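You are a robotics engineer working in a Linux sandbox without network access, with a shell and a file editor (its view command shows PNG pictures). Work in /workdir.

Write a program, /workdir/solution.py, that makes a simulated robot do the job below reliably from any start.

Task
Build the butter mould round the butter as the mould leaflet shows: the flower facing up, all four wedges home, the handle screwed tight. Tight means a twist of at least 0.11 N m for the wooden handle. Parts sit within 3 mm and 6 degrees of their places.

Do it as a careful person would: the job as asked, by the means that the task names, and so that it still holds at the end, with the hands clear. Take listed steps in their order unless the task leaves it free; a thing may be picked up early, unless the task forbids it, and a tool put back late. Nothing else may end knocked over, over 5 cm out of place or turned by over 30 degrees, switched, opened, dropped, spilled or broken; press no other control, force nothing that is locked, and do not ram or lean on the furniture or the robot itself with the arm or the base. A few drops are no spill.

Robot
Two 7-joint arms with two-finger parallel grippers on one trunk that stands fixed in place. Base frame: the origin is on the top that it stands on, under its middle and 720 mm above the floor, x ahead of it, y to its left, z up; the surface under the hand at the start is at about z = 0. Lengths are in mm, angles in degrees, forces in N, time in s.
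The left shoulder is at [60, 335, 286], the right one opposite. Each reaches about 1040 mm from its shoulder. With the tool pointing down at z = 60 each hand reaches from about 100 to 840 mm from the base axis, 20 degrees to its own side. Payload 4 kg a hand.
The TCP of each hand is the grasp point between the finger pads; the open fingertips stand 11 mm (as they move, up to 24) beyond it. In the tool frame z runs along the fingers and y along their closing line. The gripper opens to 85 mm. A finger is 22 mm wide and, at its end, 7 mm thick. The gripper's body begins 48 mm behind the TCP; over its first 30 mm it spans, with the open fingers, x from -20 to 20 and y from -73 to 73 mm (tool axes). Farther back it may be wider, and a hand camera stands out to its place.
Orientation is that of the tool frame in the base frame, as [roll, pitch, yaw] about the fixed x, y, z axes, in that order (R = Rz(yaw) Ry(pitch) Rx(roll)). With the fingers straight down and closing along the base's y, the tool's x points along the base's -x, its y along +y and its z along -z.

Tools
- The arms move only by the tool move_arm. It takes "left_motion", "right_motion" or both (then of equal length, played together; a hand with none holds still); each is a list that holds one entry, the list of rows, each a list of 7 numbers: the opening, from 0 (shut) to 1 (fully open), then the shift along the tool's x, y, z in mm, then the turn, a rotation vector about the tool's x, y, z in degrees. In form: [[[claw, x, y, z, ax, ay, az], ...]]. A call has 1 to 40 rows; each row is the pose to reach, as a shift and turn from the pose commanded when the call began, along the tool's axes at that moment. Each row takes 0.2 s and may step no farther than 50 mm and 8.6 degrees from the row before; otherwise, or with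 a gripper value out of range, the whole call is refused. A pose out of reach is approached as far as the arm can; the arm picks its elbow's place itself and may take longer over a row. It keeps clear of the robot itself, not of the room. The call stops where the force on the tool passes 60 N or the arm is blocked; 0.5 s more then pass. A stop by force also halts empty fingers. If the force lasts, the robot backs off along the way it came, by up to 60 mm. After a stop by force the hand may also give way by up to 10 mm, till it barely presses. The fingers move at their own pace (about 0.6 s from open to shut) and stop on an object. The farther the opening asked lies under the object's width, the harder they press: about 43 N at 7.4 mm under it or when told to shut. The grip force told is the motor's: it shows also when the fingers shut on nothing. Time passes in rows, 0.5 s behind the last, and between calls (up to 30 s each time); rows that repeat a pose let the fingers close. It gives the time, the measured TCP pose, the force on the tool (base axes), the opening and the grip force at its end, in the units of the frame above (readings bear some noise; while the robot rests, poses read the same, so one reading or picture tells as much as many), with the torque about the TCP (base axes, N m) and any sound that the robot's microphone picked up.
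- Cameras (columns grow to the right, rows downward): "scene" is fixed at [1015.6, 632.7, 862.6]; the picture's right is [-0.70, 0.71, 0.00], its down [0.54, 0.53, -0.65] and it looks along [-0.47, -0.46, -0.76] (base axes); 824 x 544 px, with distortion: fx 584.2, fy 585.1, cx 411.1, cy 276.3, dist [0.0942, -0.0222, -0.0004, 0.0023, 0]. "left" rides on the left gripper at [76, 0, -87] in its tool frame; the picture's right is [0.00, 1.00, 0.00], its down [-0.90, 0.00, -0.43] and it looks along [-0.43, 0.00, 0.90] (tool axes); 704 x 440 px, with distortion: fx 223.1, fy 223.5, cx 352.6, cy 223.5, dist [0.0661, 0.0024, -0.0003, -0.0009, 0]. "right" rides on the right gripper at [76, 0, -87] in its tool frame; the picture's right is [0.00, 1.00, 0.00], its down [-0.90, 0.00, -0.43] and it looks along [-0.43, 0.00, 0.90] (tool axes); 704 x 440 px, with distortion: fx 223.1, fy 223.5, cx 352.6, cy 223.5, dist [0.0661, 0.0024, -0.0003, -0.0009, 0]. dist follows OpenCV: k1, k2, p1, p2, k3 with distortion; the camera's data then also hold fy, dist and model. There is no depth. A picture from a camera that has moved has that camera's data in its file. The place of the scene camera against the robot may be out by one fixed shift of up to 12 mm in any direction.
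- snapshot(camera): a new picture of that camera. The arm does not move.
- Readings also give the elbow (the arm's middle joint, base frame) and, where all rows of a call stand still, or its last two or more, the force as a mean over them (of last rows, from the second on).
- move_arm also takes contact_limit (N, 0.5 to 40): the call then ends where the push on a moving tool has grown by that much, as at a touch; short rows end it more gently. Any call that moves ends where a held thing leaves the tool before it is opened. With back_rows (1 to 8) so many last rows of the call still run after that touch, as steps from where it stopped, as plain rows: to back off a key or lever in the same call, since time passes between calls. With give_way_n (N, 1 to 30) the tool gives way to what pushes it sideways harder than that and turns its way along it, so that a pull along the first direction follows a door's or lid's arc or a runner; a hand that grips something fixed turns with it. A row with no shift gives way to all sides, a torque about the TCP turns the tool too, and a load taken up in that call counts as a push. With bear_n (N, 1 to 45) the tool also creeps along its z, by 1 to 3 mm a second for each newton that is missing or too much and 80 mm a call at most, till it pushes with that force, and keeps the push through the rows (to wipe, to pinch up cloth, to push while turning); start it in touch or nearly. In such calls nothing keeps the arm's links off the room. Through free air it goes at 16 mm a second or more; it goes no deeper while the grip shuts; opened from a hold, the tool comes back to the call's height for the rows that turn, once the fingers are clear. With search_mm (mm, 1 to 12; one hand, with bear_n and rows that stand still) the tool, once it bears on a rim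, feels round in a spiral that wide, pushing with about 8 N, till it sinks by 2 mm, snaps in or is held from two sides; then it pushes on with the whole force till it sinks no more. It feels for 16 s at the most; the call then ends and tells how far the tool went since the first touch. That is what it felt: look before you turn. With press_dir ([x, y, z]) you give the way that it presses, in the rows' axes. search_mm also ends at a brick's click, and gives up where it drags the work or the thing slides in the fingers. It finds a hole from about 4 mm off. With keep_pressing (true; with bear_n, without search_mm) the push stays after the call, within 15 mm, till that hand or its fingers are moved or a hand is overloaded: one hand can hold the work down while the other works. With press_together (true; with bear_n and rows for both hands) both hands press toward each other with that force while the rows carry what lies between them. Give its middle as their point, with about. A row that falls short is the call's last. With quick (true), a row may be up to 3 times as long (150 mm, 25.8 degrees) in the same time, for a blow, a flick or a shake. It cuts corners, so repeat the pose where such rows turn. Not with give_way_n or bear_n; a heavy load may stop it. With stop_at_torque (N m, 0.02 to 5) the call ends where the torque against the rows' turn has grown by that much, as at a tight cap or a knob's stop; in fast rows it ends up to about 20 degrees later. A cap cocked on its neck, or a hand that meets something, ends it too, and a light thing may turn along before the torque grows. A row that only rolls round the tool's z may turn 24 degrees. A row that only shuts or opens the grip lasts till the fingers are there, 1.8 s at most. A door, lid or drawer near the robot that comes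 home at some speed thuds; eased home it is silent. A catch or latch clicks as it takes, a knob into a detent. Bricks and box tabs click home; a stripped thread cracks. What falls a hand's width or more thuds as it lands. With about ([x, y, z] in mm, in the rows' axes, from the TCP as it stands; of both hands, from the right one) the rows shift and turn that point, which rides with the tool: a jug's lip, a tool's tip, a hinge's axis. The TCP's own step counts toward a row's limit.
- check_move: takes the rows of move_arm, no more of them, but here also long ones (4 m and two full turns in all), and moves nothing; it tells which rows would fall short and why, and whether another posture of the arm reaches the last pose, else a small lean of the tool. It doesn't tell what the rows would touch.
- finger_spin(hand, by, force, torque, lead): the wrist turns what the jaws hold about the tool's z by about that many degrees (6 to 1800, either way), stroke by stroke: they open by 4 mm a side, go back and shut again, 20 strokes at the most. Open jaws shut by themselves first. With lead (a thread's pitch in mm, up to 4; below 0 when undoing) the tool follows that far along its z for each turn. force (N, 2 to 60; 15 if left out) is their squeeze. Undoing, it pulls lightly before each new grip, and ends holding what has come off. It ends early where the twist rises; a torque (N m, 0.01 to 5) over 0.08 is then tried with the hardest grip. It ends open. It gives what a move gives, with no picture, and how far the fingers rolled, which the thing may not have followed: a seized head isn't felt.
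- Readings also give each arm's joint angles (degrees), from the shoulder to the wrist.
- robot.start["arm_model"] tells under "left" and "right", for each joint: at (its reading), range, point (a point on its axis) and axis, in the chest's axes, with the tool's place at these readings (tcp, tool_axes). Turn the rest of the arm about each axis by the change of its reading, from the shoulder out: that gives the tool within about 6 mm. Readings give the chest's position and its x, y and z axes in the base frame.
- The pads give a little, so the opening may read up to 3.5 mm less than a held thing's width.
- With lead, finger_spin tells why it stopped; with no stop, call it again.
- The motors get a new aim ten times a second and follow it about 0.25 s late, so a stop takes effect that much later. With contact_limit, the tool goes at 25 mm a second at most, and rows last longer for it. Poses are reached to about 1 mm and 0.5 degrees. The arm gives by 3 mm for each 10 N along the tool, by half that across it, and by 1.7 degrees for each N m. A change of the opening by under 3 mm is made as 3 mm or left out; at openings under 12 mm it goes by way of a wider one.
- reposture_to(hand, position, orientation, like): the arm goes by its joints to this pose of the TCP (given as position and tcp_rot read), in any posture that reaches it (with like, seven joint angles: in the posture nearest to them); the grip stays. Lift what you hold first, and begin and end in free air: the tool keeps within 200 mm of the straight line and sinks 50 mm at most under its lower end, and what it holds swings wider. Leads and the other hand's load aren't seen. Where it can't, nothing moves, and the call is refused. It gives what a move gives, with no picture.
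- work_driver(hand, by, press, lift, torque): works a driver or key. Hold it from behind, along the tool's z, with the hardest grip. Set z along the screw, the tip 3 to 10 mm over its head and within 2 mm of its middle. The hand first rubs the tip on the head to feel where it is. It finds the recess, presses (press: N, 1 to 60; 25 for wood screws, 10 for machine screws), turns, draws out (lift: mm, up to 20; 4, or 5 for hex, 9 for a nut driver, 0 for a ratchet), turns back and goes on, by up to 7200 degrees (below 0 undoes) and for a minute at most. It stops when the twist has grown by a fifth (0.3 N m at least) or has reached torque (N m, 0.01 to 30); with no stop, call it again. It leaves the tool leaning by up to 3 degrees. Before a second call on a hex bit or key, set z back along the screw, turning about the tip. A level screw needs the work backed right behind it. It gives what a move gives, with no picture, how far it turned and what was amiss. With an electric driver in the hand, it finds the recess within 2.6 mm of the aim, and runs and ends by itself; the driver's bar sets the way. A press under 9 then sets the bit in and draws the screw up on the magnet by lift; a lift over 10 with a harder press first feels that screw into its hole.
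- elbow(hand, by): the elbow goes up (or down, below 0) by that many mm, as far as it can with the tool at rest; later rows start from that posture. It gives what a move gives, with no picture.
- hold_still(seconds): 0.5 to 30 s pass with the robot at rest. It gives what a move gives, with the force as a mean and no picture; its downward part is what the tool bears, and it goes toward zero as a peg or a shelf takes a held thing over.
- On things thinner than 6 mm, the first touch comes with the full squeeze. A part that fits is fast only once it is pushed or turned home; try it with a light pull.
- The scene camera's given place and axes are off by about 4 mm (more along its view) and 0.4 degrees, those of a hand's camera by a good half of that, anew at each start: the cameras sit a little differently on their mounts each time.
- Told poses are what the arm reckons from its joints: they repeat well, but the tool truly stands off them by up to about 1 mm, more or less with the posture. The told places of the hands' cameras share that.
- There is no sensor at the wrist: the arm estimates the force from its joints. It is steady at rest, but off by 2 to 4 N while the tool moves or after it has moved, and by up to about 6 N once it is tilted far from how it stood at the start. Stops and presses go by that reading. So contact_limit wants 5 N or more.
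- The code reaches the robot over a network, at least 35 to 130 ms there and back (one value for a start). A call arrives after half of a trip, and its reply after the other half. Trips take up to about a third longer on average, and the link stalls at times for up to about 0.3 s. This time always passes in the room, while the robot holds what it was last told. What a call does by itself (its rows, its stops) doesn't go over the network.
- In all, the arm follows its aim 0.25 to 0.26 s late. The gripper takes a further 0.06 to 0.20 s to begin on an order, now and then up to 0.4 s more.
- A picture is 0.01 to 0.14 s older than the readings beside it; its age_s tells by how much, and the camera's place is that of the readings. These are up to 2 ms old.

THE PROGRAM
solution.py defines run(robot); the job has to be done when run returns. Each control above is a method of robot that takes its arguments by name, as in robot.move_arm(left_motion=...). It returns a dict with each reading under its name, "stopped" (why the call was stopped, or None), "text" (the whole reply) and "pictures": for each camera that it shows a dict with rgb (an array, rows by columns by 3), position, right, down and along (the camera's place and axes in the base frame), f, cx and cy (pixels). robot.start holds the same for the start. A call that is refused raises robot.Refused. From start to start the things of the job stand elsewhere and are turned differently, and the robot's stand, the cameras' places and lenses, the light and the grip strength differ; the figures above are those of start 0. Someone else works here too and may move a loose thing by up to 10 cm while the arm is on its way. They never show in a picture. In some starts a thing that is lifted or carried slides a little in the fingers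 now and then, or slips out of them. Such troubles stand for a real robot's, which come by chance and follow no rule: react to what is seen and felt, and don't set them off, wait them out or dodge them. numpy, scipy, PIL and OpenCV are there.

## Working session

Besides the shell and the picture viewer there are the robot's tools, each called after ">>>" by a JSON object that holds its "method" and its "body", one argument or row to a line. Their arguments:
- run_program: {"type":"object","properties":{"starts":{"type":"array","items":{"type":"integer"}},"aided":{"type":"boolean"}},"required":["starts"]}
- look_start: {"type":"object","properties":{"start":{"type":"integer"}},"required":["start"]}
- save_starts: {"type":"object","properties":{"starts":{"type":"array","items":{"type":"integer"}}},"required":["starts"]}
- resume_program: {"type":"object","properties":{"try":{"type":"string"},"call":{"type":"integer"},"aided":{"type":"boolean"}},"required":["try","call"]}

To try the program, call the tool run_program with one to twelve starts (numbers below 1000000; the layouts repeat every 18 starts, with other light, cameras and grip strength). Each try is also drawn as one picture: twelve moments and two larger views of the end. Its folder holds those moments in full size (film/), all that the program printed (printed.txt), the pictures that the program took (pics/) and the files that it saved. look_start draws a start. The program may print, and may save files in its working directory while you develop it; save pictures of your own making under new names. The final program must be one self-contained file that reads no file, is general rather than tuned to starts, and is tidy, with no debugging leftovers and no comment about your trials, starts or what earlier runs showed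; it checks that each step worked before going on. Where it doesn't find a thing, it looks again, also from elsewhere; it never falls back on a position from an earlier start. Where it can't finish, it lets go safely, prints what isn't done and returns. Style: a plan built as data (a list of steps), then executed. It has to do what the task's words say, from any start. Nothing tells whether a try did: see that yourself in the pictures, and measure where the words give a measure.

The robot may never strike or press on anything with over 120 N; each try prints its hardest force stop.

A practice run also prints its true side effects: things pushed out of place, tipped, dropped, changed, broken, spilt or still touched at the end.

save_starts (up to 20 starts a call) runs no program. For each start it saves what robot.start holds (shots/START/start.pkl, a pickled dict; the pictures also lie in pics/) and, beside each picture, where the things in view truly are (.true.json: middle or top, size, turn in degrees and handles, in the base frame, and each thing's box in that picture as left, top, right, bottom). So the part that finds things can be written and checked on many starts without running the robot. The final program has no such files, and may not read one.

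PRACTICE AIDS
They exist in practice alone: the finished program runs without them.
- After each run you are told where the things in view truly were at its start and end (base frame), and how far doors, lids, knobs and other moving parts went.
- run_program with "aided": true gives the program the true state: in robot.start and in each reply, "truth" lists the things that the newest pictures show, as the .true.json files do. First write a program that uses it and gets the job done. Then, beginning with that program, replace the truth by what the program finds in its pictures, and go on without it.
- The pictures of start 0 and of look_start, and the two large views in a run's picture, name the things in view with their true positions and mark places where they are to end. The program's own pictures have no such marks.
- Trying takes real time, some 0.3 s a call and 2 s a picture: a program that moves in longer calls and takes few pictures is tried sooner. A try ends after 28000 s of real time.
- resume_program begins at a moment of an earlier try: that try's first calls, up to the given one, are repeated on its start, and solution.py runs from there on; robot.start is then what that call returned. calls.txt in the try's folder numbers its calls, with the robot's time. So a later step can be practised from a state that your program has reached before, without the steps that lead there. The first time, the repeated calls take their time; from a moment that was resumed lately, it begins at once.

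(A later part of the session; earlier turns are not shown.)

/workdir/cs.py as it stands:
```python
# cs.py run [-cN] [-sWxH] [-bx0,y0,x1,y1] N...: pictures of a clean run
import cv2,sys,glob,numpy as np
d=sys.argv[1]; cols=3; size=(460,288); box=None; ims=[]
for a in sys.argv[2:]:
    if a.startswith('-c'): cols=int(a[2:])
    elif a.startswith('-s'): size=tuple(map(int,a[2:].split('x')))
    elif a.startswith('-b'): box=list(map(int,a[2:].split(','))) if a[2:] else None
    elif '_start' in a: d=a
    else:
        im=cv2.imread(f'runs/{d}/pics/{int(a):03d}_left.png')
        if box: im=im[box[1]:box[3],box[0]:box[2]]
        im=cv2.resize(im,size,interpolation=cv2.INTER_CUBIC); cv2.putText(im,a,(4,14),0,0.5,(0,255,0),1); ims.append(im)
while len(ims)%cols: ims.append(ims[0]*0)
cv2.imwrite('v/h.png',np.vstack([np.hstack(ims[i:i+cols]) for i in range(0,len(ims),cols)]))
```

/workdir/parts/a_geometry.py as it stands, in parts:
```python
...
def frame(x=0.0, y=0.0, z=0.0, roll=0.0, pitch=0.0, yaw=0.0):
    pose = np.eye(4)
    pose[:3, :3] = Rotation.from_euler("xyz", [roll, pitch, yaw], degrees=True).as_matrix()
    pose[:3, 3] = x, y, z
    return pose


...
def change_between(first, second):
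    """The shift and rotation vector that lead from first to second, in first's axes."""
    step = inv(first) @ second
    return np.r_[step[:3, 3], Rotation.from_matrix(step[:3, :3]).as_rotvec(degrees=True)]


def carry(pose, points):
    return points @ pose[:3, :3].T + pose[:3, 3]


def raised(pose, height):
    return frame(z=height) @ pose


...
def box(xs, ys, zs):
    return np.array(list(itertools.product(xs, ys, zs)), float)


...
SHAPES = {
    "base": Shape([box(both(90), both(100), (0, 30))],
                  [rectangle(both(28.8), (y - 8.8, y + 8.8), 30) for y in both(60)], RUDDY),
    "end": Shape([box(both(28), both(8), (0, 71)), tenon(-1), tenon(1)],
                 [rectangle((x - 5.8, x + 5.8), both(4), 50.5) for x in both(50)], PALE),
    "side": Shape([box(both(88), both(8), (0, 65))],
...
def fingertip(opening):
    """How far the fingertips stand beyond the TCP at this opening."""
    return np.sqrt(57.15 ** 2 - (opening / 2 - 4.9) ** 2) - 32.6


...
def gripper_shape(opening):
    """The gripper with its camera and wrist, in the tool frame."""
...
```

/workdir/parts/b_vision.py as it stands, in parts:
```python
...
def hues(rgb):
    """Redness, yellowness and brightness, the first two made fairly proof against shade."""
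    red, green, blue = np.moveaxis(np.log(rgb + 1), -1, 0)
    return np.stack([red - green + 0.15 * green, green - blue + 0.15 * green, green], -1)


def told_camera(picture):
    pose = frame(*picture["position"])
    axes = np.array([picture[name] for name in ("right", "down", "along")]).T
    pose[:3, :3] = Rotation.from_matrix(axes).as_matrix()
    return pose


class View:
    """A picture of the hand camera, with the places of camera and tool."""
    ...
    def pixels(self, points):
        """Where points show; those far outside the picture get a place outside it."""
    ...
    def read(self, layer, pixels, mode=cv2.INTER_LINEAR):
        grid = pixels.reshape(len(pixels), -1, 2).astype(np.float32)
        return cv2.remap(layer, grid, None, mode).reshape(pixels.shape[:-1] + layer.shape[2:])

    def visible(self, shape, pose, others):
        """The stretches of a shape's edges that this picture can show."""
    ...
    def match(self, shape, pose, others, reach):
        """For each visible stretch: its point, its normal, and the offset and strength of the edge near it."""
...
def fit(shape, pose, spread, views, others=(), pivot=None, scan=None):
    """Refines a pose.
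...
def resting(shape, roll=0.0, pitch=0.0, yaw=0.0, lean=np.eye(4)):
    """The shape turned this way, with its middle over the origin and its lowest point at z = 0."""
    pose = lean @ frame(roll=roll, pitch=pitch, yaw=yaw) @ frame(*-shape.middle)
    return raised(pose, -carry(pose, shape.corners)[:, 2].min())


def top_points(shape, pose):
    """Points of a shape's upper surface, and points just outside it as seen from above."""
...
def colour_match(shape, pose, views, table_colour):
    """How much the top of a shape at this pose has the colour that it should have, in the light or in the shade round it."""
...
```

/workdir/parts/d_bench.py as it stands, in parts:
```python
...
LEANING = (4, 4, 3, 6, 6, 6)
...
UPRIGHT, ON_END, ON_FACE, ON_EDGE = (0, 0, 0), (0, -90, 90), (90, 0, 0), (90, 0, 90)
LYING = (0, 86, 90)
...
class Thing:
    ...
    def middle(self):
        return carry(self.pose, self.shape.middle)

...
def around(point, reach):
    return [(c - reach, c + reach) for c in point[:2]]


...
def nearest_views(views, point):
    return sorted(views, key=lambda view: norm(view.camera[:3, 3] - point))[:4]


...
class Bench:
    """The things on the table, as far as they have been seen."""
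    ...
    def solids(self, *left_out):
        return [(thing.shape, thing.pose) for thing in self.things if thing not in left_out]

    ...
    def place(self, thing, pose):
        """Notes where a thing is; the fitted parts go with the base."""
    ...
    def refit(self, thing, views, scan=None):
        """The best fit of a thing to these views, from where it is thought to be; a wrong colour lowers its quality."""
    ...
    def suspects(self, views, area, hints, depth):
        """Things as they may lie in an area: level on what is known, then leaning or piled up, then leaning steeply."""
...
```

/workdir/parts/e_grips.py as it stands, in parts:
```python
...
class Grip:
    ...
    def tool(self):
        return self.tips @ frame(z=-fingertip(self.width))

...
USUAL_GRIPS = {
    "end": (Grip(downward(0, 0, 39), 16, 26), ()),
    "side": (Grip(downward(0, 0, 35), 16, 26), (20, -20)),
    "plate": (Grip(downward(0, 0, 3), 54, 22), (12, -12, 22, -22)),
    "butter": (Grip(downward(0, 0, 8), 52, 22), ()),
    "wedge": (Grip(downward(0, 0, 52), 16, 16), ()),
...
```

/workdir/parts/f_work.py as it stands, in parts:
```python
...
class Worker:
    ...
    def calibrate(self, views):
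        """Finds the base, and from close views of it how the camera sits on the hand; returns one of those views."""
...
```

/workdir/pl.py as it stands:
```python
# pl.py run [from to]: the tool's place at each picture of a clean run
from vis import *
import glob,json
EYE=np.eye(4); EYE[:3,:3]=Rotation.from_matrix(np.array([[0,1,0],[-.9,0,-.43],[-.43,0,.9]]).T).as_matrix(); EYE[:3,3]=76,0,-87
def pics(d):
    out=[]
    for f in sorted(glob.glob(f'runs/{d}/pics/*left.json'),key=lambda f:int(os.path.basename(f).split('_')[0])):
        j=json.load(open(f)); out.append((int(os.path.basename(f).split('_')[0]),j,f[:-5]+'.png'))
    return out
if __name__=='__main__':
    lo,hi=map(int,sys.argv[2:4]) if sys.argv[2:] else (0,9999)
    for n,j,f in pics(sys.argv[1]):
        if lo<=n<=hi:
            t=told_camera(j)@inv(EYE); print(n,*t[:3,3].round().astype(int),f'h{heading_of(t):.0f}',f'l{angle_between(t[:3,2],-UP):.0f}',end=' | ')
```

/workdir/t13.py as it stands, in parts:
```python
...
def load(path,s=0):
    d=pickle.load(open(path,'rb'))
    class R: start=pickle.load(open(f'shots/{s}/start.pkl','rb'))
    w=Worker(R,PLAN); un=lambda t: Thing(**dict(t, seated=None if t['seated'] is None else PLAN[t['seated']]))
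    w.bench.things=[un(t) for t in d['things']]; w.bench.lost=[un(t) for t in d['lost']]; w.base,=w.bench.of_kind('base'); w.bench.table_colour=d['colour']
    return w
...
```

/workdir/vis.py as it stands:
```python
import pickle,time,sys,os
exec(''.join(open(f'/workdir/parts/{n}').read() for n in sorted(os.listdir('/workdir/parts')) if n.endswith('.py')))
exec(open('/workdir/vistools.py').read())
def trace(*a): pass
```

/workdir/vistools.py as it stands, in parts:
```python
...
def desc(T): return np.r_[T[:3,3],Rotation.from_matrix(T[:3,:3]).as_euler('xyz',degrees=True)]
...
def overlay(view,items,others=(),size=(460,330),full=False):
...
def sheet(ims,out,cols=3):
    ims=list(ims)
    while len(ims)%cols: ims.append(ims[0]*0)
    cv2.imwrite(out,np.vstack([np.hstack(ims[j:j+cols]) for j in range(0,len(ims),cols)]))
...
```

View /workdir/v/h.png

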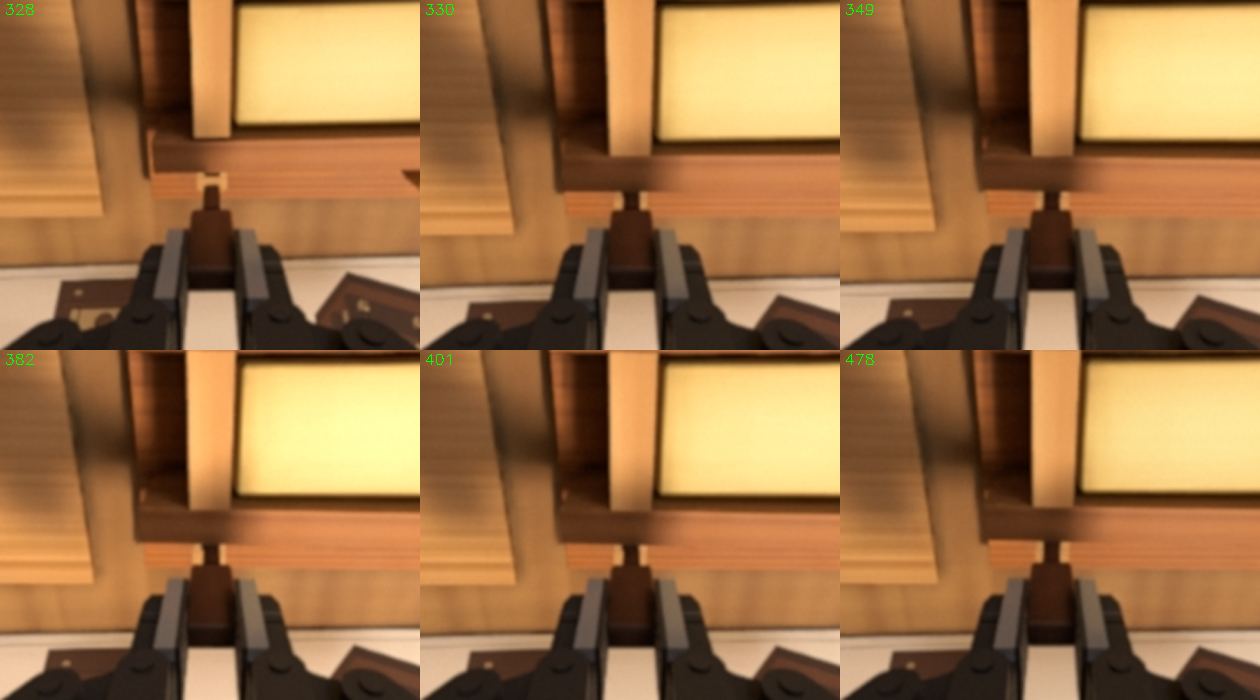

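```bash
cd /workdir && python3 - <<'E'
import json,glob
f=sorted(glob.glob('shots/100/**/*scene*.true.json',recursive=True))[0]
j=json.load(open(f)); j=j if isinstance(j,list) else j.get('things',j)
for t in j:
    if 'wedge' in t['name'] or 'side' in t['name'] or 'end' in t['name']: print(t)
E
cat vistools.py; python3 pl.py 049_start212 560 1122 | tr '|' '\n' | awk '$4<125' | tr '\n' '|' | cut -c1-2500
```

```text
{'name': 'mould end', 'centre': [474.0, -64.0, 46.0], 'size': [16.0, 134.0, 71.0], 'yaw': -174.0, 'tilt': 0, 'foot_top_z': [10.0, 81.0], 'box': [295, 213, 346, 250]}
{'name': 'mould side', 'centre': [593.0, -52.0, 43.0], 'size': [176.0, 16.0, 65.0], 'yaw': 96.0, 'tilt': 0, 'foot_top_z': [10.0, 75.0], 'box': [248, 237, 320, 296]}
{'name': 'mould end', 'centre': [414.0, -70.0, 46.0], 'size': [16.0, 134.0, 71.0], 'yaw': -174.0, 'tilt': 0, 'foot_top_z': [10.0, 81.0], 'box': [313, 198, 363, 234]}
{'name': 'mould side', 'centre': [533.0, -58.0, 43.0], 'size': [176.0, 16.0, 65.0], 'yaw': 96.0, 'tilt': 0, 'foot_top_z': [10.0, 75.0], 'box': [268, 220, 338, 279]}
{'name': 'locking wedge', 'centre': [610.0, 409.0, 47.0], 'size': [16.0, 10.0, 70.0], 'yaw': 95.0, 'tilt': 0, 'foot_top_z': [12.0, 82.0], 'box': [445, 379, 455, 398]}
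{'name': 'locking wedge', 'centre': [606.0, 455.0, 47.0], 'size': [16.0, 10.0, 70.0], 'yaw': 95.0, 'tilt': 0, 'foot_top_z': [12.0, 82.0], 'box': [467, 392, 477, 411]}
{'name': 'locking wedge', 'centre': [602.0, 501.0, 47.0], 'size': [16.0, 10.0, 70.0], 'yaw': 95.0, 'tilt': 0, 'foot_top_z': [12.0, 82.0], 'box': [488, 405, 500, 424]}
{'name': 'locking wedge', 'centre': [597.0, 547.0, 47.0], 'size': [16.0, 10.0, 70.0], 'yaw': 95.0, 'tilt': 0, 'foot_top_z': [12.0, 82.0], 'box': [511, 419, 523, 438]}
import pickle,time,sys
np.set_printoptions(precision=2,suppress=True,linewidth=200)
NAME={'end':'mould end','side':'mould side','wedge':'locking wedge','plate':'flower plate','butter':'cold butter block','lid':'mould lid','handle':'wooden handle','rack':'butter board','board':'mould wall board','base':'mould base','leaflet':'mould leaflet'}
def loadview(f,err=np.eye(4),h='left'):
    d=pickle.load(open(f,'rb')); r=d['read']
    return View(d['pic'],frame(*r[h+'_position'],*r[h+'_tcp_rot']),told_camera(d['pic'])@err,gripper_shape(r[h+'_gripper_width']))
def desc(T): return np.r_[T[:3,3],Rotation.from_matrix(T[:3,:3]).as_euler('xyz',degrees=True)]
def terr(kind,pose,truth):
    c=carry(pose,SHAPES[kind].middle)
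    return min([norm(c-np.array(t['centre'])) for t in truth if t['name']==NAME[kind]]+[999])
def overlay(view,items,others=(),size=(460,330),full=False):
    L=[]
    for shape,pose in items:
        pts,n,off,st=view.match(shape,pose,[o for o in others if o[1] is not pose],2)
        L+=list(zip(view.pixels(carry(pose,pts)),n,off,st))
    u=np.array([l[0] for l in L]) if L and not full else np.array([[0,0],[703,439]])
    lo=np.maximum(u.min(0)-20,0).astype(int); hi=(u.max(0)+20).astype(int)
    c=view.picture['rgb'][lo[1]:hi[1],lo[0]:hi[0],::-1]; sc=min(size[0]/c.shape[1],size[1]/c.shape[0],5)
    c=cv2.resize(c,None,fx=sc,fy=sc,interpolation=cv2.INTER_CUBIC)
    for a,n,off,st in L:
        A=(a-lo+.5)*sc-.5; t=np.array([n[1],-n[0]])*2
        cv2.line(c,tuple(((A-t)*16).astype(int)),tuple(((A+t)*16).astype(int)),(255,128,0) if st<.3 else (0,255,0) if abs(off)<.7 else (255,0,255),1,cv2.LINE_AA,4)
    return cv2.copyMakeBorder(c,0,max(0,size[1]+2-c.shape[0]),0,max(0,size[0]+2-c.shape[1]),0)[:size[1]+2,:size[0]+2]
def sheet(ims,out,cols=3):
    ims=list(ims)
    while len(ims)%cols: ims.append(ims[0]*0)
    cv2.imwrite(out,np.vstack([np.hstack(ims[j:j+cols]) for j in range(0,len(ims),cols)]))
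def getview(d,tag,camera=None):
    v=pickle.load(open(f'/workdir/runs/{d}/views/{tag:03d}.pkl','rb'))
    v['pic']['rgb']=cv2.imdecode(v['pic']['rgb'],1)[...,::-1].copy()
    V=View(v['pic'],v['tool'],v['camera'] if camera is None else camera,gripper_shape(v['width'])); V.truth=v['truth']; V.width=v['width']; V.tag=tag
    return V
def getfit(d,k):
    f=pickle.load(open(f'/workdir/runs/{d}/fits/{k:03d}.pkl','rb'))
    f['V']=[getview(d,t,c) for t,c in zip(f['views'],f['cameras'])]
    f['solids']=[(SHAPES[k],p) for k,p in f['others']]; f['shape']=SHAPES[f['kind']]
    return f
 597 615 535 124 h9 l0 | 616 590 385 76 h-90 l0 | 618 547 360 108 h-0 l0 | 621 590 334 75 h90 l0 | 625 569 356 67 h72 l2 | 632 519 429 78 h-79 l6 | 637 475 472 86 h-79 l0 | 643 508 483 60 h-79 l54 | 654 615 556 111 h90 l36 | 681 552 362 80 h-90 l0 | 683 509 337 121 h-0 l0 | 685 553 312 81 h90 l0 | 690 538 328 93 h71 l6 | 696 520 425 78 h-79 l14 | 701 476 472 86 h-79 l0 | 707 508 483 61 h-79 l54 | 729 454 500 73 h-90 l0 | 731 412 476 73 h-0 l0 | 733 455 451 74 h90 l0 | 735 373 467 94 h-26 l0 | 738 475 457 69 h-26 l34 | 749 615 511 108 h90 l56 | 824 668 529 68 h-90 l0 | 826 624 504 68 h0 l0 | 828 668 479 68 h90 l0 | 831 669 528 72 h-90 l0 | 833 625 503 73 h-0 l0 | 835 668 477 72 h90 l0 | 839 665 537 83 h-90 l0 | 841 622 512 85 h-0 l0 | 843 665 487 84 h90 l0 | 846 664 529 72 h-90 l0 | 848 620 503 72 h-0 l0 | 851 664 478 72 h90 l0 | 885 380 353 82 h-90 l0 | 887 337 328 82 h-0 l0 | 889 380 303 89 h90 l0 | 892 382 357 94 h-90 l0 | 894 340 332 94 h-0 l0 | 896 382 307 94 h90 l0 | 906 373 364 102 h-90 l0 | 908 329 338 103 h0 l0 | 910 372 314 103 h90 l0 | 945 369 356 101 h-90 l0 | 947 326 331 101 h0 l0 | 949 369 306 101 h90 l0 | 954 369 327 57 h-2 l19 | 976 363 338 66 h0 l16 | 993 357 355 107 h-90 l0 | 995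 314 330 115 h-0 l0 | 998 358 304 115 h90 l0 | 1011 358 359 107 h-90 l0 | 1013 314 334 115 h-0 l0 | 1017 358 309 115 h90 l0 | 1021 349 332 58 h4 l18 | 1036 357 356 108 h-90 l0 | 1039 315 331 117 h0 l0 | 1042 358 305 108 h90 l0 | 1047 325 333 82 h4 l14 | 1060 357 361 84 h-90 l0 | 1062 314 336 101 h-0 l0 | 1065 358 310 92 h90 l0 | 1078 358 359 90 h-90 l0 | 1081 314 334 98 h0 l0 | 1084 358 309 98 h90 l0 | 1088 340 338 52 h5 l17 | 1104 357 357 76 h-90 l0 | 1107 315 331 77 h-0 l0 | 1110 358 307 77 h90 l0 | |
```

```bash
cd /workdir && python3 cs.py 049_start212 -c3 -s420x300 -b182,60,522,303 824 826 828 885 947 949
```

```text
(no output)
```

View /workdir/v/h.png

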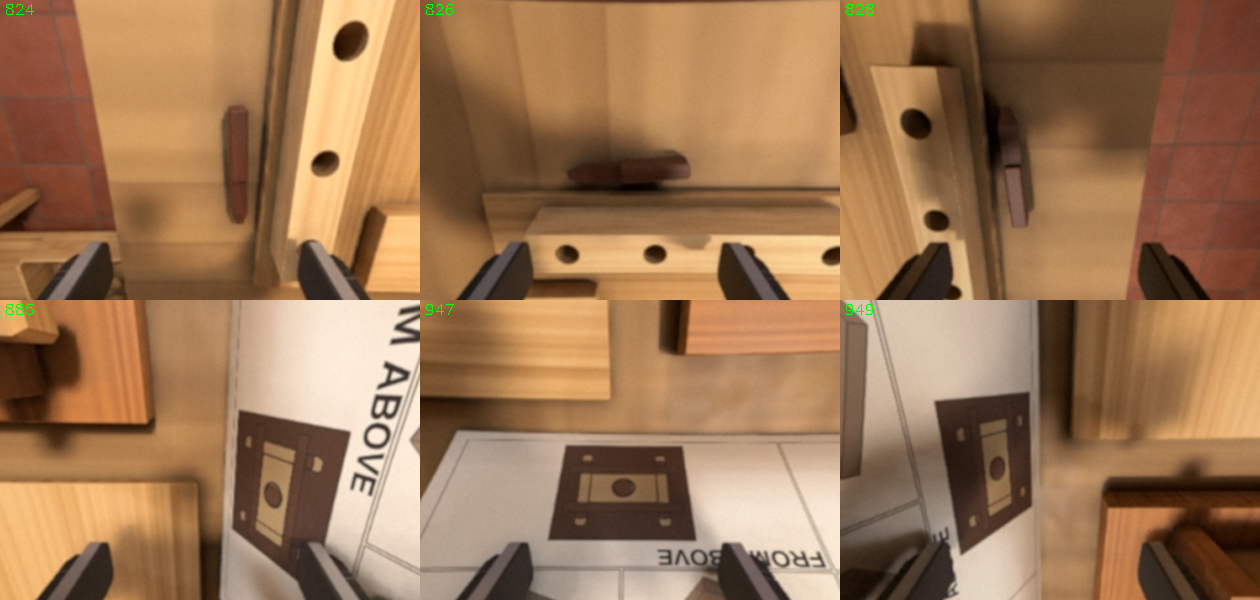

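>>> {"method": "save_starts", "body": {
  "starts": [210,212,216,217]
}}

```text
shots/210: start.pkl, pics/000_scene.true.json, pics/000_right.true.json, pics/000_left.true.json
shots/212: start.pkl, pics/000_scene.true.json, pics/000_right.true.json, pics/000_left.true.json
shots/216: start.pkl, pics/000_scene.true.json, pics/000_right.true.json, pics/000_left.true.json
shots/217: start.pkl, pics/000_scene.true.json, pics/000_right.true.json, pics/000_left.true.json
```

```bash
cd /workdir && cat > cv.py <<'E'
# views of a clean run
from vis import *
import json,glob
@functools.cache
def mount(d):
    s=pickle.load(open(f"shots/{d.split('start')[1]}/start.pkl",'rb'))
    return inv(frame(*s['left_position'],*s['left_tcp_rot']))@told_camera(s['pictures']['left'])
def raw(d,n,width=85,err=np.eye(4)):
    p=json.load(open(f'runs/{d}/pics/{n:03d}_left.json')); p['rgb']=cv2.imread(f'runs/{d}/pics/{n:03d}_left.png')[...,::-1].copy()
    v=View(p,told_camera(p)@inv(mount(d)),told_camera(p)@err,gripper_shape(width)); v.tag=n; v.truth=[]
    return v
@functools.cache
def calib(d):
    V=[raw(d,n) for n in (6,8,10,12,14,16,18,20)]
    colour=np.median(np.vstack([hues(v.image[::8,::8])[v.free[::8,::8]>0.9] for v in V]),0)
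    ns=sorted(int(os.path.basename(f).split('_')[0]) for f in glob.glob(f'runs/{d}/pics/*left.json'))[9:13]
    f,err=calibrate(frame(500,200),[raw(d,n) for n in ns]); return err,colour,f
def cview(d,n,width=85): return raw(d,n,width,calib(d)[0])
E
cat > t31.py <<'E'
from cv import *
d='049_start212'; err,colour,f=calib(d); print(fmt(f) if 0 else f.quality,change_between(np.eye(4),err))
V=[cview(d,n) for n in (824,826,828)]; b=Bench(); b.table_colour=colour
b.place(next(t for t in b.lost if t.kind=='rack'),frame(510,465))
S=SHAPES['wedge']; ims=[]
for post in (ON_END,ON_FACE):
  for yaw in (0,90,180,270):
    T=Thing('wedge',frame(650,502,yaw=yaw+5)@resting(S,*post))
    if abs(T.pose[1,2])<.9: continue
    r=b.refit(T,V,(5,5,0,0,0,10)); r2=fit(S,r.pose,LEANING,V,b.solids())
    print(post,yaw,round(r.quality,2),r.count,desc(r.pose),round(colour_match(S,r.pose,V,colour),2),'lean',round(r2.quality,2),desc(r2.pose))
    ims.append((r2.quality,r2.pose))
pose=max(ims,key=lambda e:e[0])[1]
sheet([overlay(v,[(S,pose)],b.solids(),(420,420)) for v in V],'v/h.png',3)
inner,outer=top_points(S,pose)
for v in V: print([np.median(hues(v.read(v.image,v.pixels(p)))-colour,0).round(2) for p in (inner,outer)],len(inner))
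E
python3 t31.py
```

```text
Traceback (most recent call last):
  File "/workdir/t31.py", line 2, in <module>
    d='049_start212'; err,colour,f=calib(d); print(fmt(f) if 0 else f.quality,change_between(np.eye(4),err))
                                   ~~~~~^^^
  File "/workdir/cv.py", line 14, in calib
    V=[raw(d,n) for n in (6,8,10,12,14,16,18,20)]
       ~~~^^^^^
  File "/workdir/cv.py", line 9, in raw
    p=json.load(open(f'runs/{d}/pics/{n:03d}_left.json')); p['rgb']=cv2.imread(f'runs/{d}/pics/{n:03d}_left.png')[...,::-1].copy()
                ~~~~^^^^^^^^^^^^^^^^^^^^^^^^^^^^^^^^^^^^
FileNotFoundError: [Errno 2] No such file or directory: 'runs/049_start212/pics/006_left.json'
```

View /workdir/v/h.png

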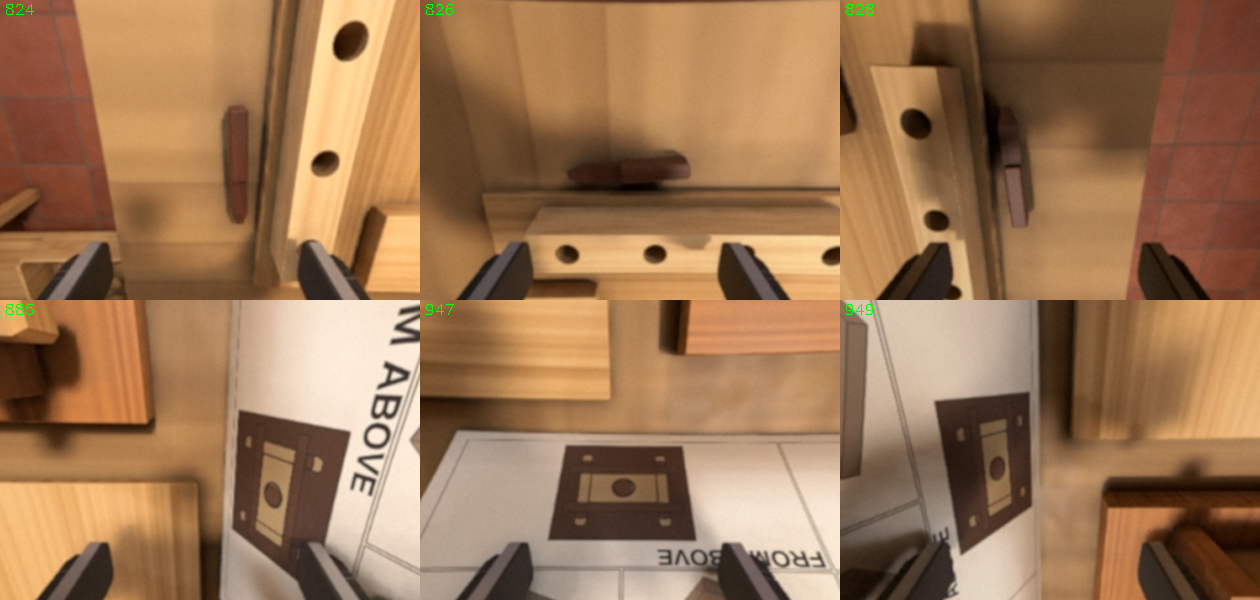

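```bash
cd /workdir && ls runs/049_start212/pics | grep left.json | head -15 | tr '\n' ' '; sed -i 's/    V=\[raw(d,n) for n in (6,8,10,12,14,16,18,20)\]/    N=sorted(int(os.path.basename(f).split("_")[0]) for f in glob.glob(f"runs\/{d}\/pics\/*left.json")); V=[raw(d,n) for n in N[1:9]]/' cv.py; python3 t31.py
```

```text
000_left.json 008_left.json 011_left.json 013_left.json 015_left.json 018_left.json 020_left.json 023_left.json 025_left.json 028_left.json 030_left.json 033_left.json 037_left.json 040_left.json 042_left.json 0.7599894522900769 [ 2.35  1.13 -6.86 -0.15  0.18  0.01]
(0, -90, 90) 0 0.32 165 [650.34 537.09   4.69  48.69 -89.99  42.94] 0.47 lean 0.47 [649.29 538.05   8.81  92.1  -82.72   1.34]
(0, -90, 90) 180 0.27 203 [ 657.97  469.96    4.64   84.63  -89.99 -163.58] 0.5 lean 0.29 [ 657.66  469.97    2.18   59.06  -86.15 -138.36]
(90, 0, 0) 0 0.6 186 [646.95 538.2    7.61  90.01  -0.01   3.47] 0.49 lean 0.63 [647.17 537.64   9.06  92.75  -0.3    3.06]
(90, 0, 0) 180 0.4 187 [ 650.13  466.96    8.3    90.     -0.01 -178.2 ] 0.34 lean 0.51 [ 649.75  466.83    8.58   88.42   -5.54 -178.21]
[array([ 0.13, -0.18, -0.81], dtype=float32), array([-0.05, -0.07, -0.29], dtype=float32)] 27
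[array([ 0.11, -0.11, -1.51], dtype=float32), array([-0.1 , -0.11, -0.95], dtype=float32)] 27
[array([-0.09, -0.34, -0.48], dtype=float32), array([-0.09, -0.13, -0.75], dtype=float32)] 27
```

View /workdir/v/h.png

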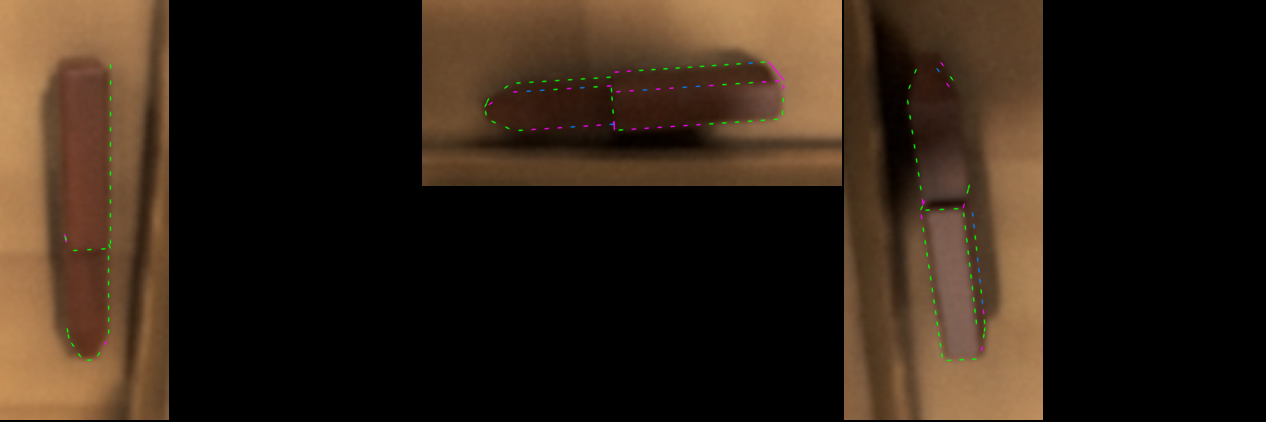

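```bash
cd /workdir && python3 pl.py 049_start212 740 885; cat > t32.py <<'E'
from cv import *
d='049_start212'; err,colour,f=calib(d)
b=Bench(); b.table_colour=colour
def put(k,p): b.place(next(t for t in b.lost if t.kind==k),p)
put('rack',frame(510,465)); put('base',frame(500,200)); put('lid',frame(519,550,10)); put('handle',frame(504,659,yaw=5)@resting(SHAPES['handle'],*LYING))
b.lost=[Thing('wedge',frame(615,530,40))]
V=[cview(d,int(n)) for n in sys.argv[1:]]; truth=[dict(name='locking wedge',centre=[650,502,8])]
C=[[cview(d,n) for n in N] for N in ((824,826,828),(831,833,835))]
for s in b.suspects(V,around([615,530],140),{'wedge':[b.lost[0].pose]},3):
    r=b.refit(s,nearest_views(V,s.middle))
    q=[max((b.refit(Thing(s.kind, raised(s.pose, lift)), close, (2, 2, 2, 0, 0, 0)) for lift in range(-12, 13, 4)), key=lambda found: found.quality) for close in C]
    print('suspect',s.middle.round(),s.posture,s.pose[:3,2].round(2),round(r.quality,2),[round(x.quality,2) for x in q],q[0].pose[:3,2].round(2),q[0].pose[2,:3].round(2))
E
```

```text
749 615 511 108 h90 l56 | 756 650 480 150 h90 l0 | 758 616 535 125 h90 l0 | 764 450 140 179 h0 l0 | 766 454 140 155 h-0 l1 | 771 455 140 180 h-0 l1 | 773 455 140 156 h-0 l1 | 777 456 141 180 h-0 l1 | 779 455 140 155 h-0 l1 | 783 456 140 180 h-0 l1 | 785 455 140 156 h-0 l1 | 790 619 538 189 h30 l0 | 793 615 541 192 h90 l1 | 798 475 200 168 h90 l0 | 800 425 200 168 h-0 l0 | 802 485 100 168 h-0 l0 | 805 426 90 169 h-90 l0 | 808 651 482 149 h90 l0 | 810 615 536 125 h90 l0 | 816 653 616 169 h90 l0 | 818 604 616 169 h0 l0 | 820 663 516 169 h0 l0 | 822 604 506 169 h-90 l0 | 824 668 529 68 h-90 l0 | 826 624 504 68 h0 l0 | 828 668 479 68 h90 l0 | 831 669 528 72 h-90 l0 | 833 625 503 73 h-0 l0 | 835 668 477 72 h90 l0 | 839 665 537 83 h-90 l0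 | 841 622 512 85 h-0 l0 | 843 665 487 84 h90 l0 | 846 664 529 72 h-90 l0 | 848 620 503 72 h-0 l0 | 851 664 478 72 h90 l0 | 853 438 535 229 h90 l0 | 855 459 335 230 h90 l0 | 857 470 125 230 h90 l0 | 859 470 -76 220 h90 l0 | 861 470 -105 199 h0 l0 | 863 519 155 219 h0 l0 | 865 540 435 219 h0 l0 | 867 360 515 230 h0 l0 | 869 339 311 150 h26 l0 | 871 374 367 126 h26 l0 | 876 378 409 169 h90 l0 | 878 328 408 169 h-0 l0 | 880 388 308 169 h-0 l0 | 882 329 299 178 h-90 l0 | 885 380 353 82 h-90 l0 | 
```

```bash
cd /workdir && python3 t32.py 816 818 820 822 & cd /workdir && cat > t33.py <<'E'
# held wedge: how the fits differ from the nominal grip
from cv import *
S=SHAPES['wedge']; g0=inv(USUAL_GRIPS['wedge'][0].tool)
for d,ns in (('049_start212',(764,766,771,773)),('049_start217',(290,292,310,312,328,330,380,382,428,430,476,478,494,496))):
    err,colour,f=calib(d); print(d,change_between(np.eye(4),err))
    for n in ns:
        v=cview(d,n,16); pose=v.tool@g0; pivot=v.tool@frame(z=fingertip(16)-10)
        a=fit(S,pose,(0.5,0.3,0.6,0.2,0.3,0.4),[v],(),pivot); s=fit(S,pose,(3,0.5,3,0.5,3,2),[v],(),pivot,(8,0,13,0,12,0))
        ch=lambda r: change_between(pivot,r.pose@inv(pose)@pivot).round(1)
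        print(n,round(a.quality,2),a.count,ch(a),round(s.quality,2),s.count,ch(s))
E
python3 t33.py; wait
```

```text
049_start212 [ 2.35  1.13 -6.86 -0.15  0.18  0.01]
764 0.71 44 [-0.6  0.  -0.1 -0.  -0.1  0. ] 0.77 45 [-3.4  0.1  1.3  0.   1.1 -0.1]
766 0.64 45 [-0.4 -0.  -0.2  0.   0.  -0. ] 0.68 45 [-2.8  0.1  0.4  0.1  0.7 -0.1]
771 0.68 45 [-0.4 -0.1 -0.1  0.  -0.1 -0. ] 0.74 46 [-2.8 -0.1  0.7 -0.   0.3 -0.1]
773 0.65 45 [-0.4 -0.1 -0.1  0.  -0.  -0. ] 0.67 45 [-2.9 -0.   0.7  0.1  0.6  0.1]
049_start217 [-0.9   3.01 -1.6  -0.04  0.24  0.13]
290 0.66 42 [-0.2 -0.  -0.2 -0.   0.1  0. ] 0.81 42 [-1.5 -0.1  1.  -0.1 -2.3  0.2]
292 0.61 41 [-0.2 -0.1 -0.3 -0.1  0.   0. ] 0.56 52 [-2.1 -0.5  0.1 -0.5  3.3  0.4]
310 0.64 42 [-0.1 -0.2  0.1  0.  -0.   0. ] 0.79 52 [-1.7 -0.5  2.  -0.2 -1.5  0.8]
312 0.6 51 [-0.2 -0.6  0.2  0.  -0.1 -0. ] 0.63 51 [-1.1 -0.7  1.5 -0.1  0.1  0.4]
328 0.71 41 [-0.5 -0.2 -0.2 -0.  -0.1 -0. ] 0.7 53 [-1.8 -0.4  1.7 -0.4  0.4  0.1]
330 0.64 42 [-0.5 -0.3 -0.3  0.  -0.  -0. ] 0.64 52 [-1.7 -0.4  1.6 -0.2  0.5  0.2]
380 0.58 41 [-0.7 -0.1 -0.5  0.  -0.  -0. ] 0.7 52 [-3.8 -0.5  1.  -0.3  0.7  0.7]
382 0.56 51 [-0.7 -0.4 -0.5  0.   0.  -0. ] 0.62 51 [-3.  -0.4 -0.8 -0.2 -2.1  0.5]
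428 0.55 42 [-0.1 -0.   0.2 -0.  -0.   0. ] 0.72 52 [-3.4 -0.5  2.1 -0.6  0.7  0.6]
430 0.57 42 [-0.1 -0.2  0.2  0.  -0.  -0. ] 0.69 50 [-2.8 -0.4  0.5 -0.3 -1.6  0.8]
476 0.62 41 [-0.4 -0.1  0.   0.  -0.1 -0. ] 0.77 52 [-2.5 -0.5  2.5 -0.3 -0.9  0.4]
478 0.6 42 [-0.2 -0.1 -0.1 -0.   0.   0. ] 0.76 53 [-1.9 -0.4  1.7 -0.3 -1.8 -0.1]
494 0.61 51 [-0.5 -0.5  0.1  0.  -0.2 -0. ] 0.68 51 [-2.8 -0.5  0.7  0.   0.9 -0.3]
496 0.59 51 [-0.3 -0.5  0.1  0.1 -0.1 -0.1] 0.63 50 [-2.6 -0.5  0.5  0.1  1.3 -0.2]
suspect [650. 504.   5.] (90, 0, 0) [ 0.05 -1.    0.04] 0.55 [np.float64(0.44), np.float64(0.47)] [ 0.05 -1.   -0.02] [ 0.3   0.95 -0.02]
suspect [651. 503.   9.] (90, 0, 0) [-0.07  1.   -0.07] 0.49 [np.float64(0.37), np.float64(0.39)] [-0.1   0.99 -0.  ] [-0.23  0.97 -0.  ]
suspect [651. 502.   7.] (90, 0, 0) [-0.09  0.99  0.09] 0.49 [np.float64(0.36), np.float64(0.37)] [-0.1   0.99  0.01] [-0.23  0.97  0.01]
suspect [649. 503.   3.] (0, -90, 90) [-0.1   0.99  0.  ] 0.5 [np.float64(0.37), np.float64(0.39)] [-0.09  0.99 -0.06] [ 0.94  0.34 -0.06]
suspect [634. 494.  45.] (90, 0, 0) [ 0.05 -0.99  0.09] 0.41 [np.float64(0.28), np.float64(0.34)] [-0.03 -1.   -0.08] [-0.7   0.71 -0.08]
```

```bash
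cd /workdir && cat > t34.py <<'E'
from cv import *
S=SHAPES['wedge']; g0=inv(USUAL_GRIPS['wedge'][0].tool)
def zoom(v,pose,box=(322,198,382,288),k=6):
    im=cv2.resize(np.clip(255*(v.picture['rgb'][box[1]:box[3],box[0]:box[2],::-1]/255.)**0.6,0,255).astype(np.uint8),None,fx=k,fy=k,interpolation=cv2.INTER_CUBIC)
    if pose is not None:
        ch=v.visible(S,pose,()); 
        for s in ch:
            a,b=((v.pixels(carry(pose,(S.points[s]+t*S.spans[s])[None]))[0]-box[:2]+.5)*k-.5 for t in (-.3,.3))
            cv2.line(im,tuple((a*16).astype(int)),tuple((b*16).astype(int)),(0,255,0),1,cv2.LINE_AA,4)
    return im
ims=[]
for d,n in (('049_start212',764),('049_start217',476)):
    v=cview(d,n,16); pose=v.tool@g0; pivot=v.tool@frame(z=fingertip(16)-10)
    s=fit(S,pose,(3,0.5,3,0.5,3,2),[v],(),pivot,(8,0,13,0,12,0))
    ims+=[zoom(v,None),zoom(v,pose),zoom(v,s.pose)]
sheet(ims,'v/h.png',3)
E
python3 t34.py
```

```text
(no output)
```

View /workdir/v/h.png

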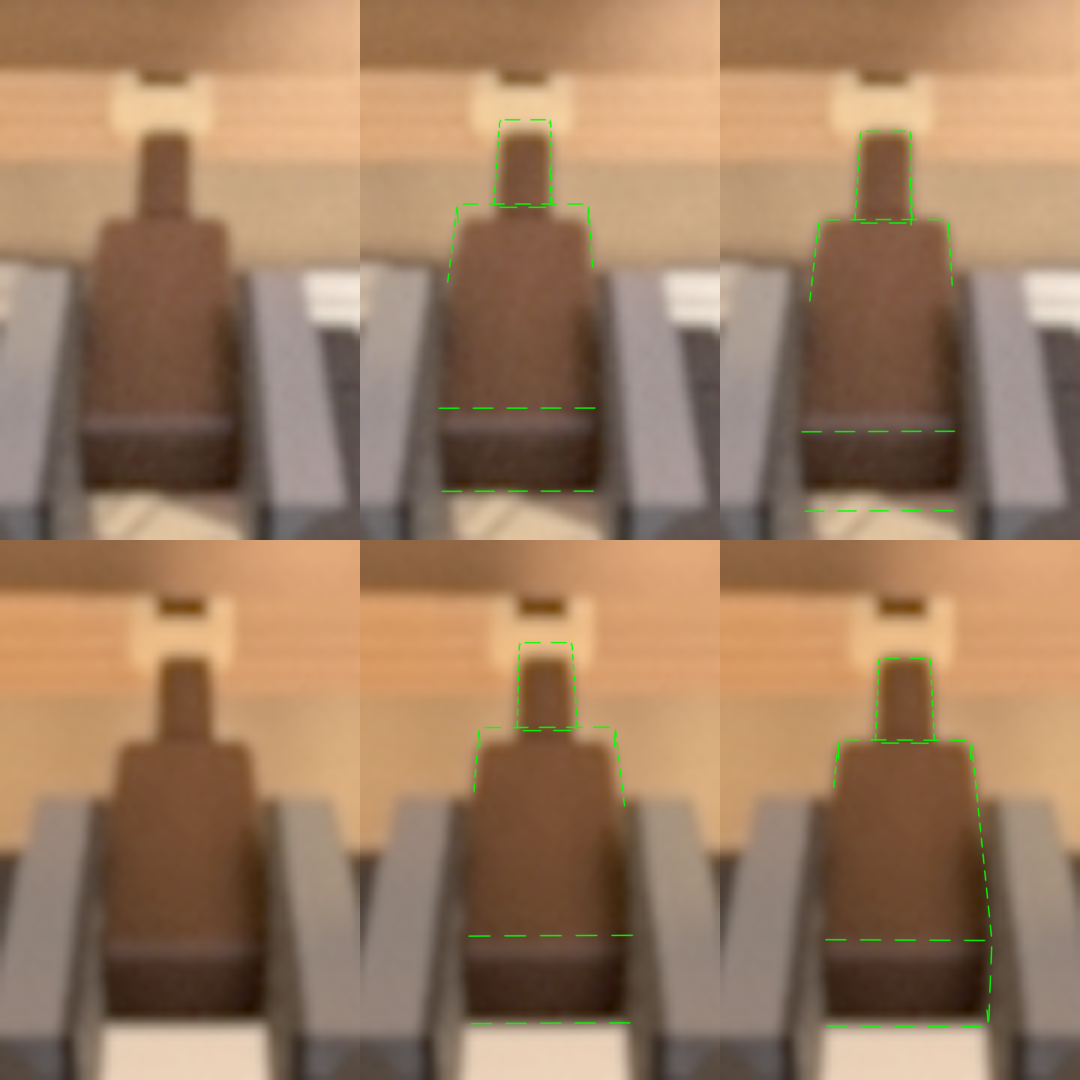

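```bash
cd /workdir && cat > t35.py <<'E'
from vis import *
import glob,re,collections
rows=collections.defaultdict(list); first=[]
for f in sorted(glob.glob('runs/0[34]*/log.txt')):
    d=f.split('/')[1]; fresh=False
    for l in open(f):
        if l.startswith('  grip:'): fresh=True
        m=re.match(r'  held: (\w+)\[.*?q=([\d.]+).*?\] ([\d.]+) \[(.*?)\]\s+fit#(\d+)',l)
        if m and fresh:
            fresh=False; k=m[1]; ch=np.array(m[4].split(),float); rows[k].append((float(m[2]),float(m[3]),*ch))
            if os.path.exists(f'runs/{d}/fits/{int(m[5]):03d}.pkl'): first.append((k,d,int(m[5]),float(m[2]),float(m[3]),ch))
pickle.dump(first,open('first_held.pkl','wb'))
for k,r in rows.items():
    r=np.array(r); won=r[:,1]>r[:,0]+.06
    print(k,len(r),'median',np.median(r,0).round(2),'won',won.sum())
    print('    ',' '.join(f'({a[2]:.0f},{a[4]:.0f},{a[6]:.0f}|{a[1]-a[0]:.2f})' for a in r[won]))
print(len(first))
E
python3 t35.py
```

```text
end 70 median [ 0.82  0.83 -0.07 -0.01 -0.36 -0.07 -0.12 -0.01] won 9
     (-5,-9,9|0.10) (-4,2,0|0.16) (-3,1,-0|0.10) (-0,4,-3|0.23) (-0,2,-5|0.20) (1,3,-0|0.13) (-1,7,-0|0.36) (-0,4,-0|0.19) (-1,5,0|0.22)
plate 35 median [ 0.75  0.77  0.02 -0.07 -0.15  0.36  0.05  0.04] won 4
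     (-2,1,-0|0.07) (-2,0,-0|0.15) (2,2,-2|0.39) (-1,1,3|0.09)
butter 33 median [ 0.65  0.69 -0.32 -0.16  1.64  0.01  0.59  0.09] won 12
     (-0,5,1|0.21) (-3,5,0|0.49) (-1,2,1|0.06) (-1,1,1|0.09) (-1,2,-2|0.16) (-1,4,-2|0.11) (-1,3,1|0.09) (-1,5,-5|0.30) (-2,4,-0|0.09) (-0,2,2|0.14) (-0,3,3|0.11) (-1,3,3|0.09)
side 75 median [ 0.68  0.73 -0.36 -0.07  0.83 -0.06 -0.41  0.02] won 23
     (-0,1,-1|0.07) (-1,-0,-0|0.15) (-3,1,0|0.07) (-1,-0,-0|0.17) (-1,1,-1|0.08) (-1,1,-2|0.08) (-0,0,-2|0.07) (0,1,-1|0.09) (-0,-1,0|0.11) (1,14,-2|0.51) (-2,1,6|0.51) (-1,7,0|0.31) (-2,0,13|0.50) (2,6,-8|0.28) (0,-4,-0|0.12) (-1,1,-2|0.08) (-1,-1,-0|0.26) (-1,1,-1|0.09) (-1,6,-1|0.34) (-0,1,-2|0.09) (-1,5,-3|0.30) (-1,1,-1|0.07) (-1,6,-3|0.30)
wedge 146 median [ 0.72  0.77 -0.74 -0.1   0.39 -0.08 -0.46  0.08] won 72
     (0,-0,-2|0.12) (-1,2,-1|0.10) (-2,2,-1|0.15) (-1,1,-1|0.07) (-1,0,-1|0.11) (1,0,-2|0.13) (0,1,-1|0.09) (-1,1,-1|0.08) (-0,1,-1|0.07) (-1,1,2|0.13) (-1,3,-1|0.08) (-1,1,2|0.07) (-2,2,2|0.10) (-1,1,-1|0.09) (-3,3,3|0.13) (-3,3,4|0.07) (-1,1,-2|0.15) (-1,3,-2|0.10) (-2,1,1|0.08) (0,0,-1|0.10) (1,0,-2|0.07) (-0,-0,-2|0.07) (-0,2,-0|0.07) (1,0,-1|0.18) (0,-1,-2|0.11) (-2,-0,0|0.12) (-1,1,-1|0.11) (-1,3,-1|0.09) (-1,1,-1|0.07) (-0,1,-1|0.09) (-2,0,0|0.07) (0,1,-1|0.09) (0,-5,-6|0.11) (-0,-0,-1|0.09) (-2,2,3|0.12) (-1,2,-1|0.07) (-3,3,-2|0.13) (-3,-3,5|0.08) (-2,-1,0|0.11) (-1,6,1|0.10) (-2,3,2|0.13) (-2,-0,0|0.09) (-0,0,-1|0.12) (-2,0,1|0.07) (0,0,-2|0.13) (-1,2,-2|0.07) (-1,2,-1|0.09) (-0,2,-2|0.10) (-2,1,1|0.07) (-2,0,1|0.09) (-0,1,-1|0.08) (-2,1,-1|0.12) (0,-0,-2|0.10) (-0,0,-1|0.11) (-0,1,-2|0.08) (-0,0,-1|0.10) (1,2,-1|0.09) (-1,0,-1|0.14) (-2,1,-1|0.13) (0,1,-1|0.08) (-0,0,-1|0.08) (1,0,-1|0.07) (0,1,-2|0.09) (1,1,-2|0.11) (-2,3,-1|0.11) (-1,2,-1|0.14) (-2,-0,1|0.11) (1,0,-1|0.09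) (0,3,-2|0.11) (-0,1,-2|0.08) (0,1,-1|0.09) (-2,1,1|0.07)
lid 27 median [ 0.71  0.71  0.06 -0.24 -0.5   0.15 -0.04 -0.1 ] won 2
     (-1,0,0|0.31) (0,-0,-0|0.23)
handle 81 median [ 0.72  0.76 -0.81 -0.17  0.25 -0.02 -0.35 -0.14] won 14
     (-1,2,-1|0.11) (-2,3,-1|0.15) (-2,0,-1|0.11) (1,-1,-1|0.11) (0,-1,2|0.23) (3,-3,3|0.20) (-1,0,-1|0.07) (-1,2,-1|0.07) (-1,1,0|0.07) (2,-1,-2|0.09) (-2,1,2|0.12) (-2,2,0|0.16) (-2,1,0|0.07) (-2,2,-0|0.11)
467
```

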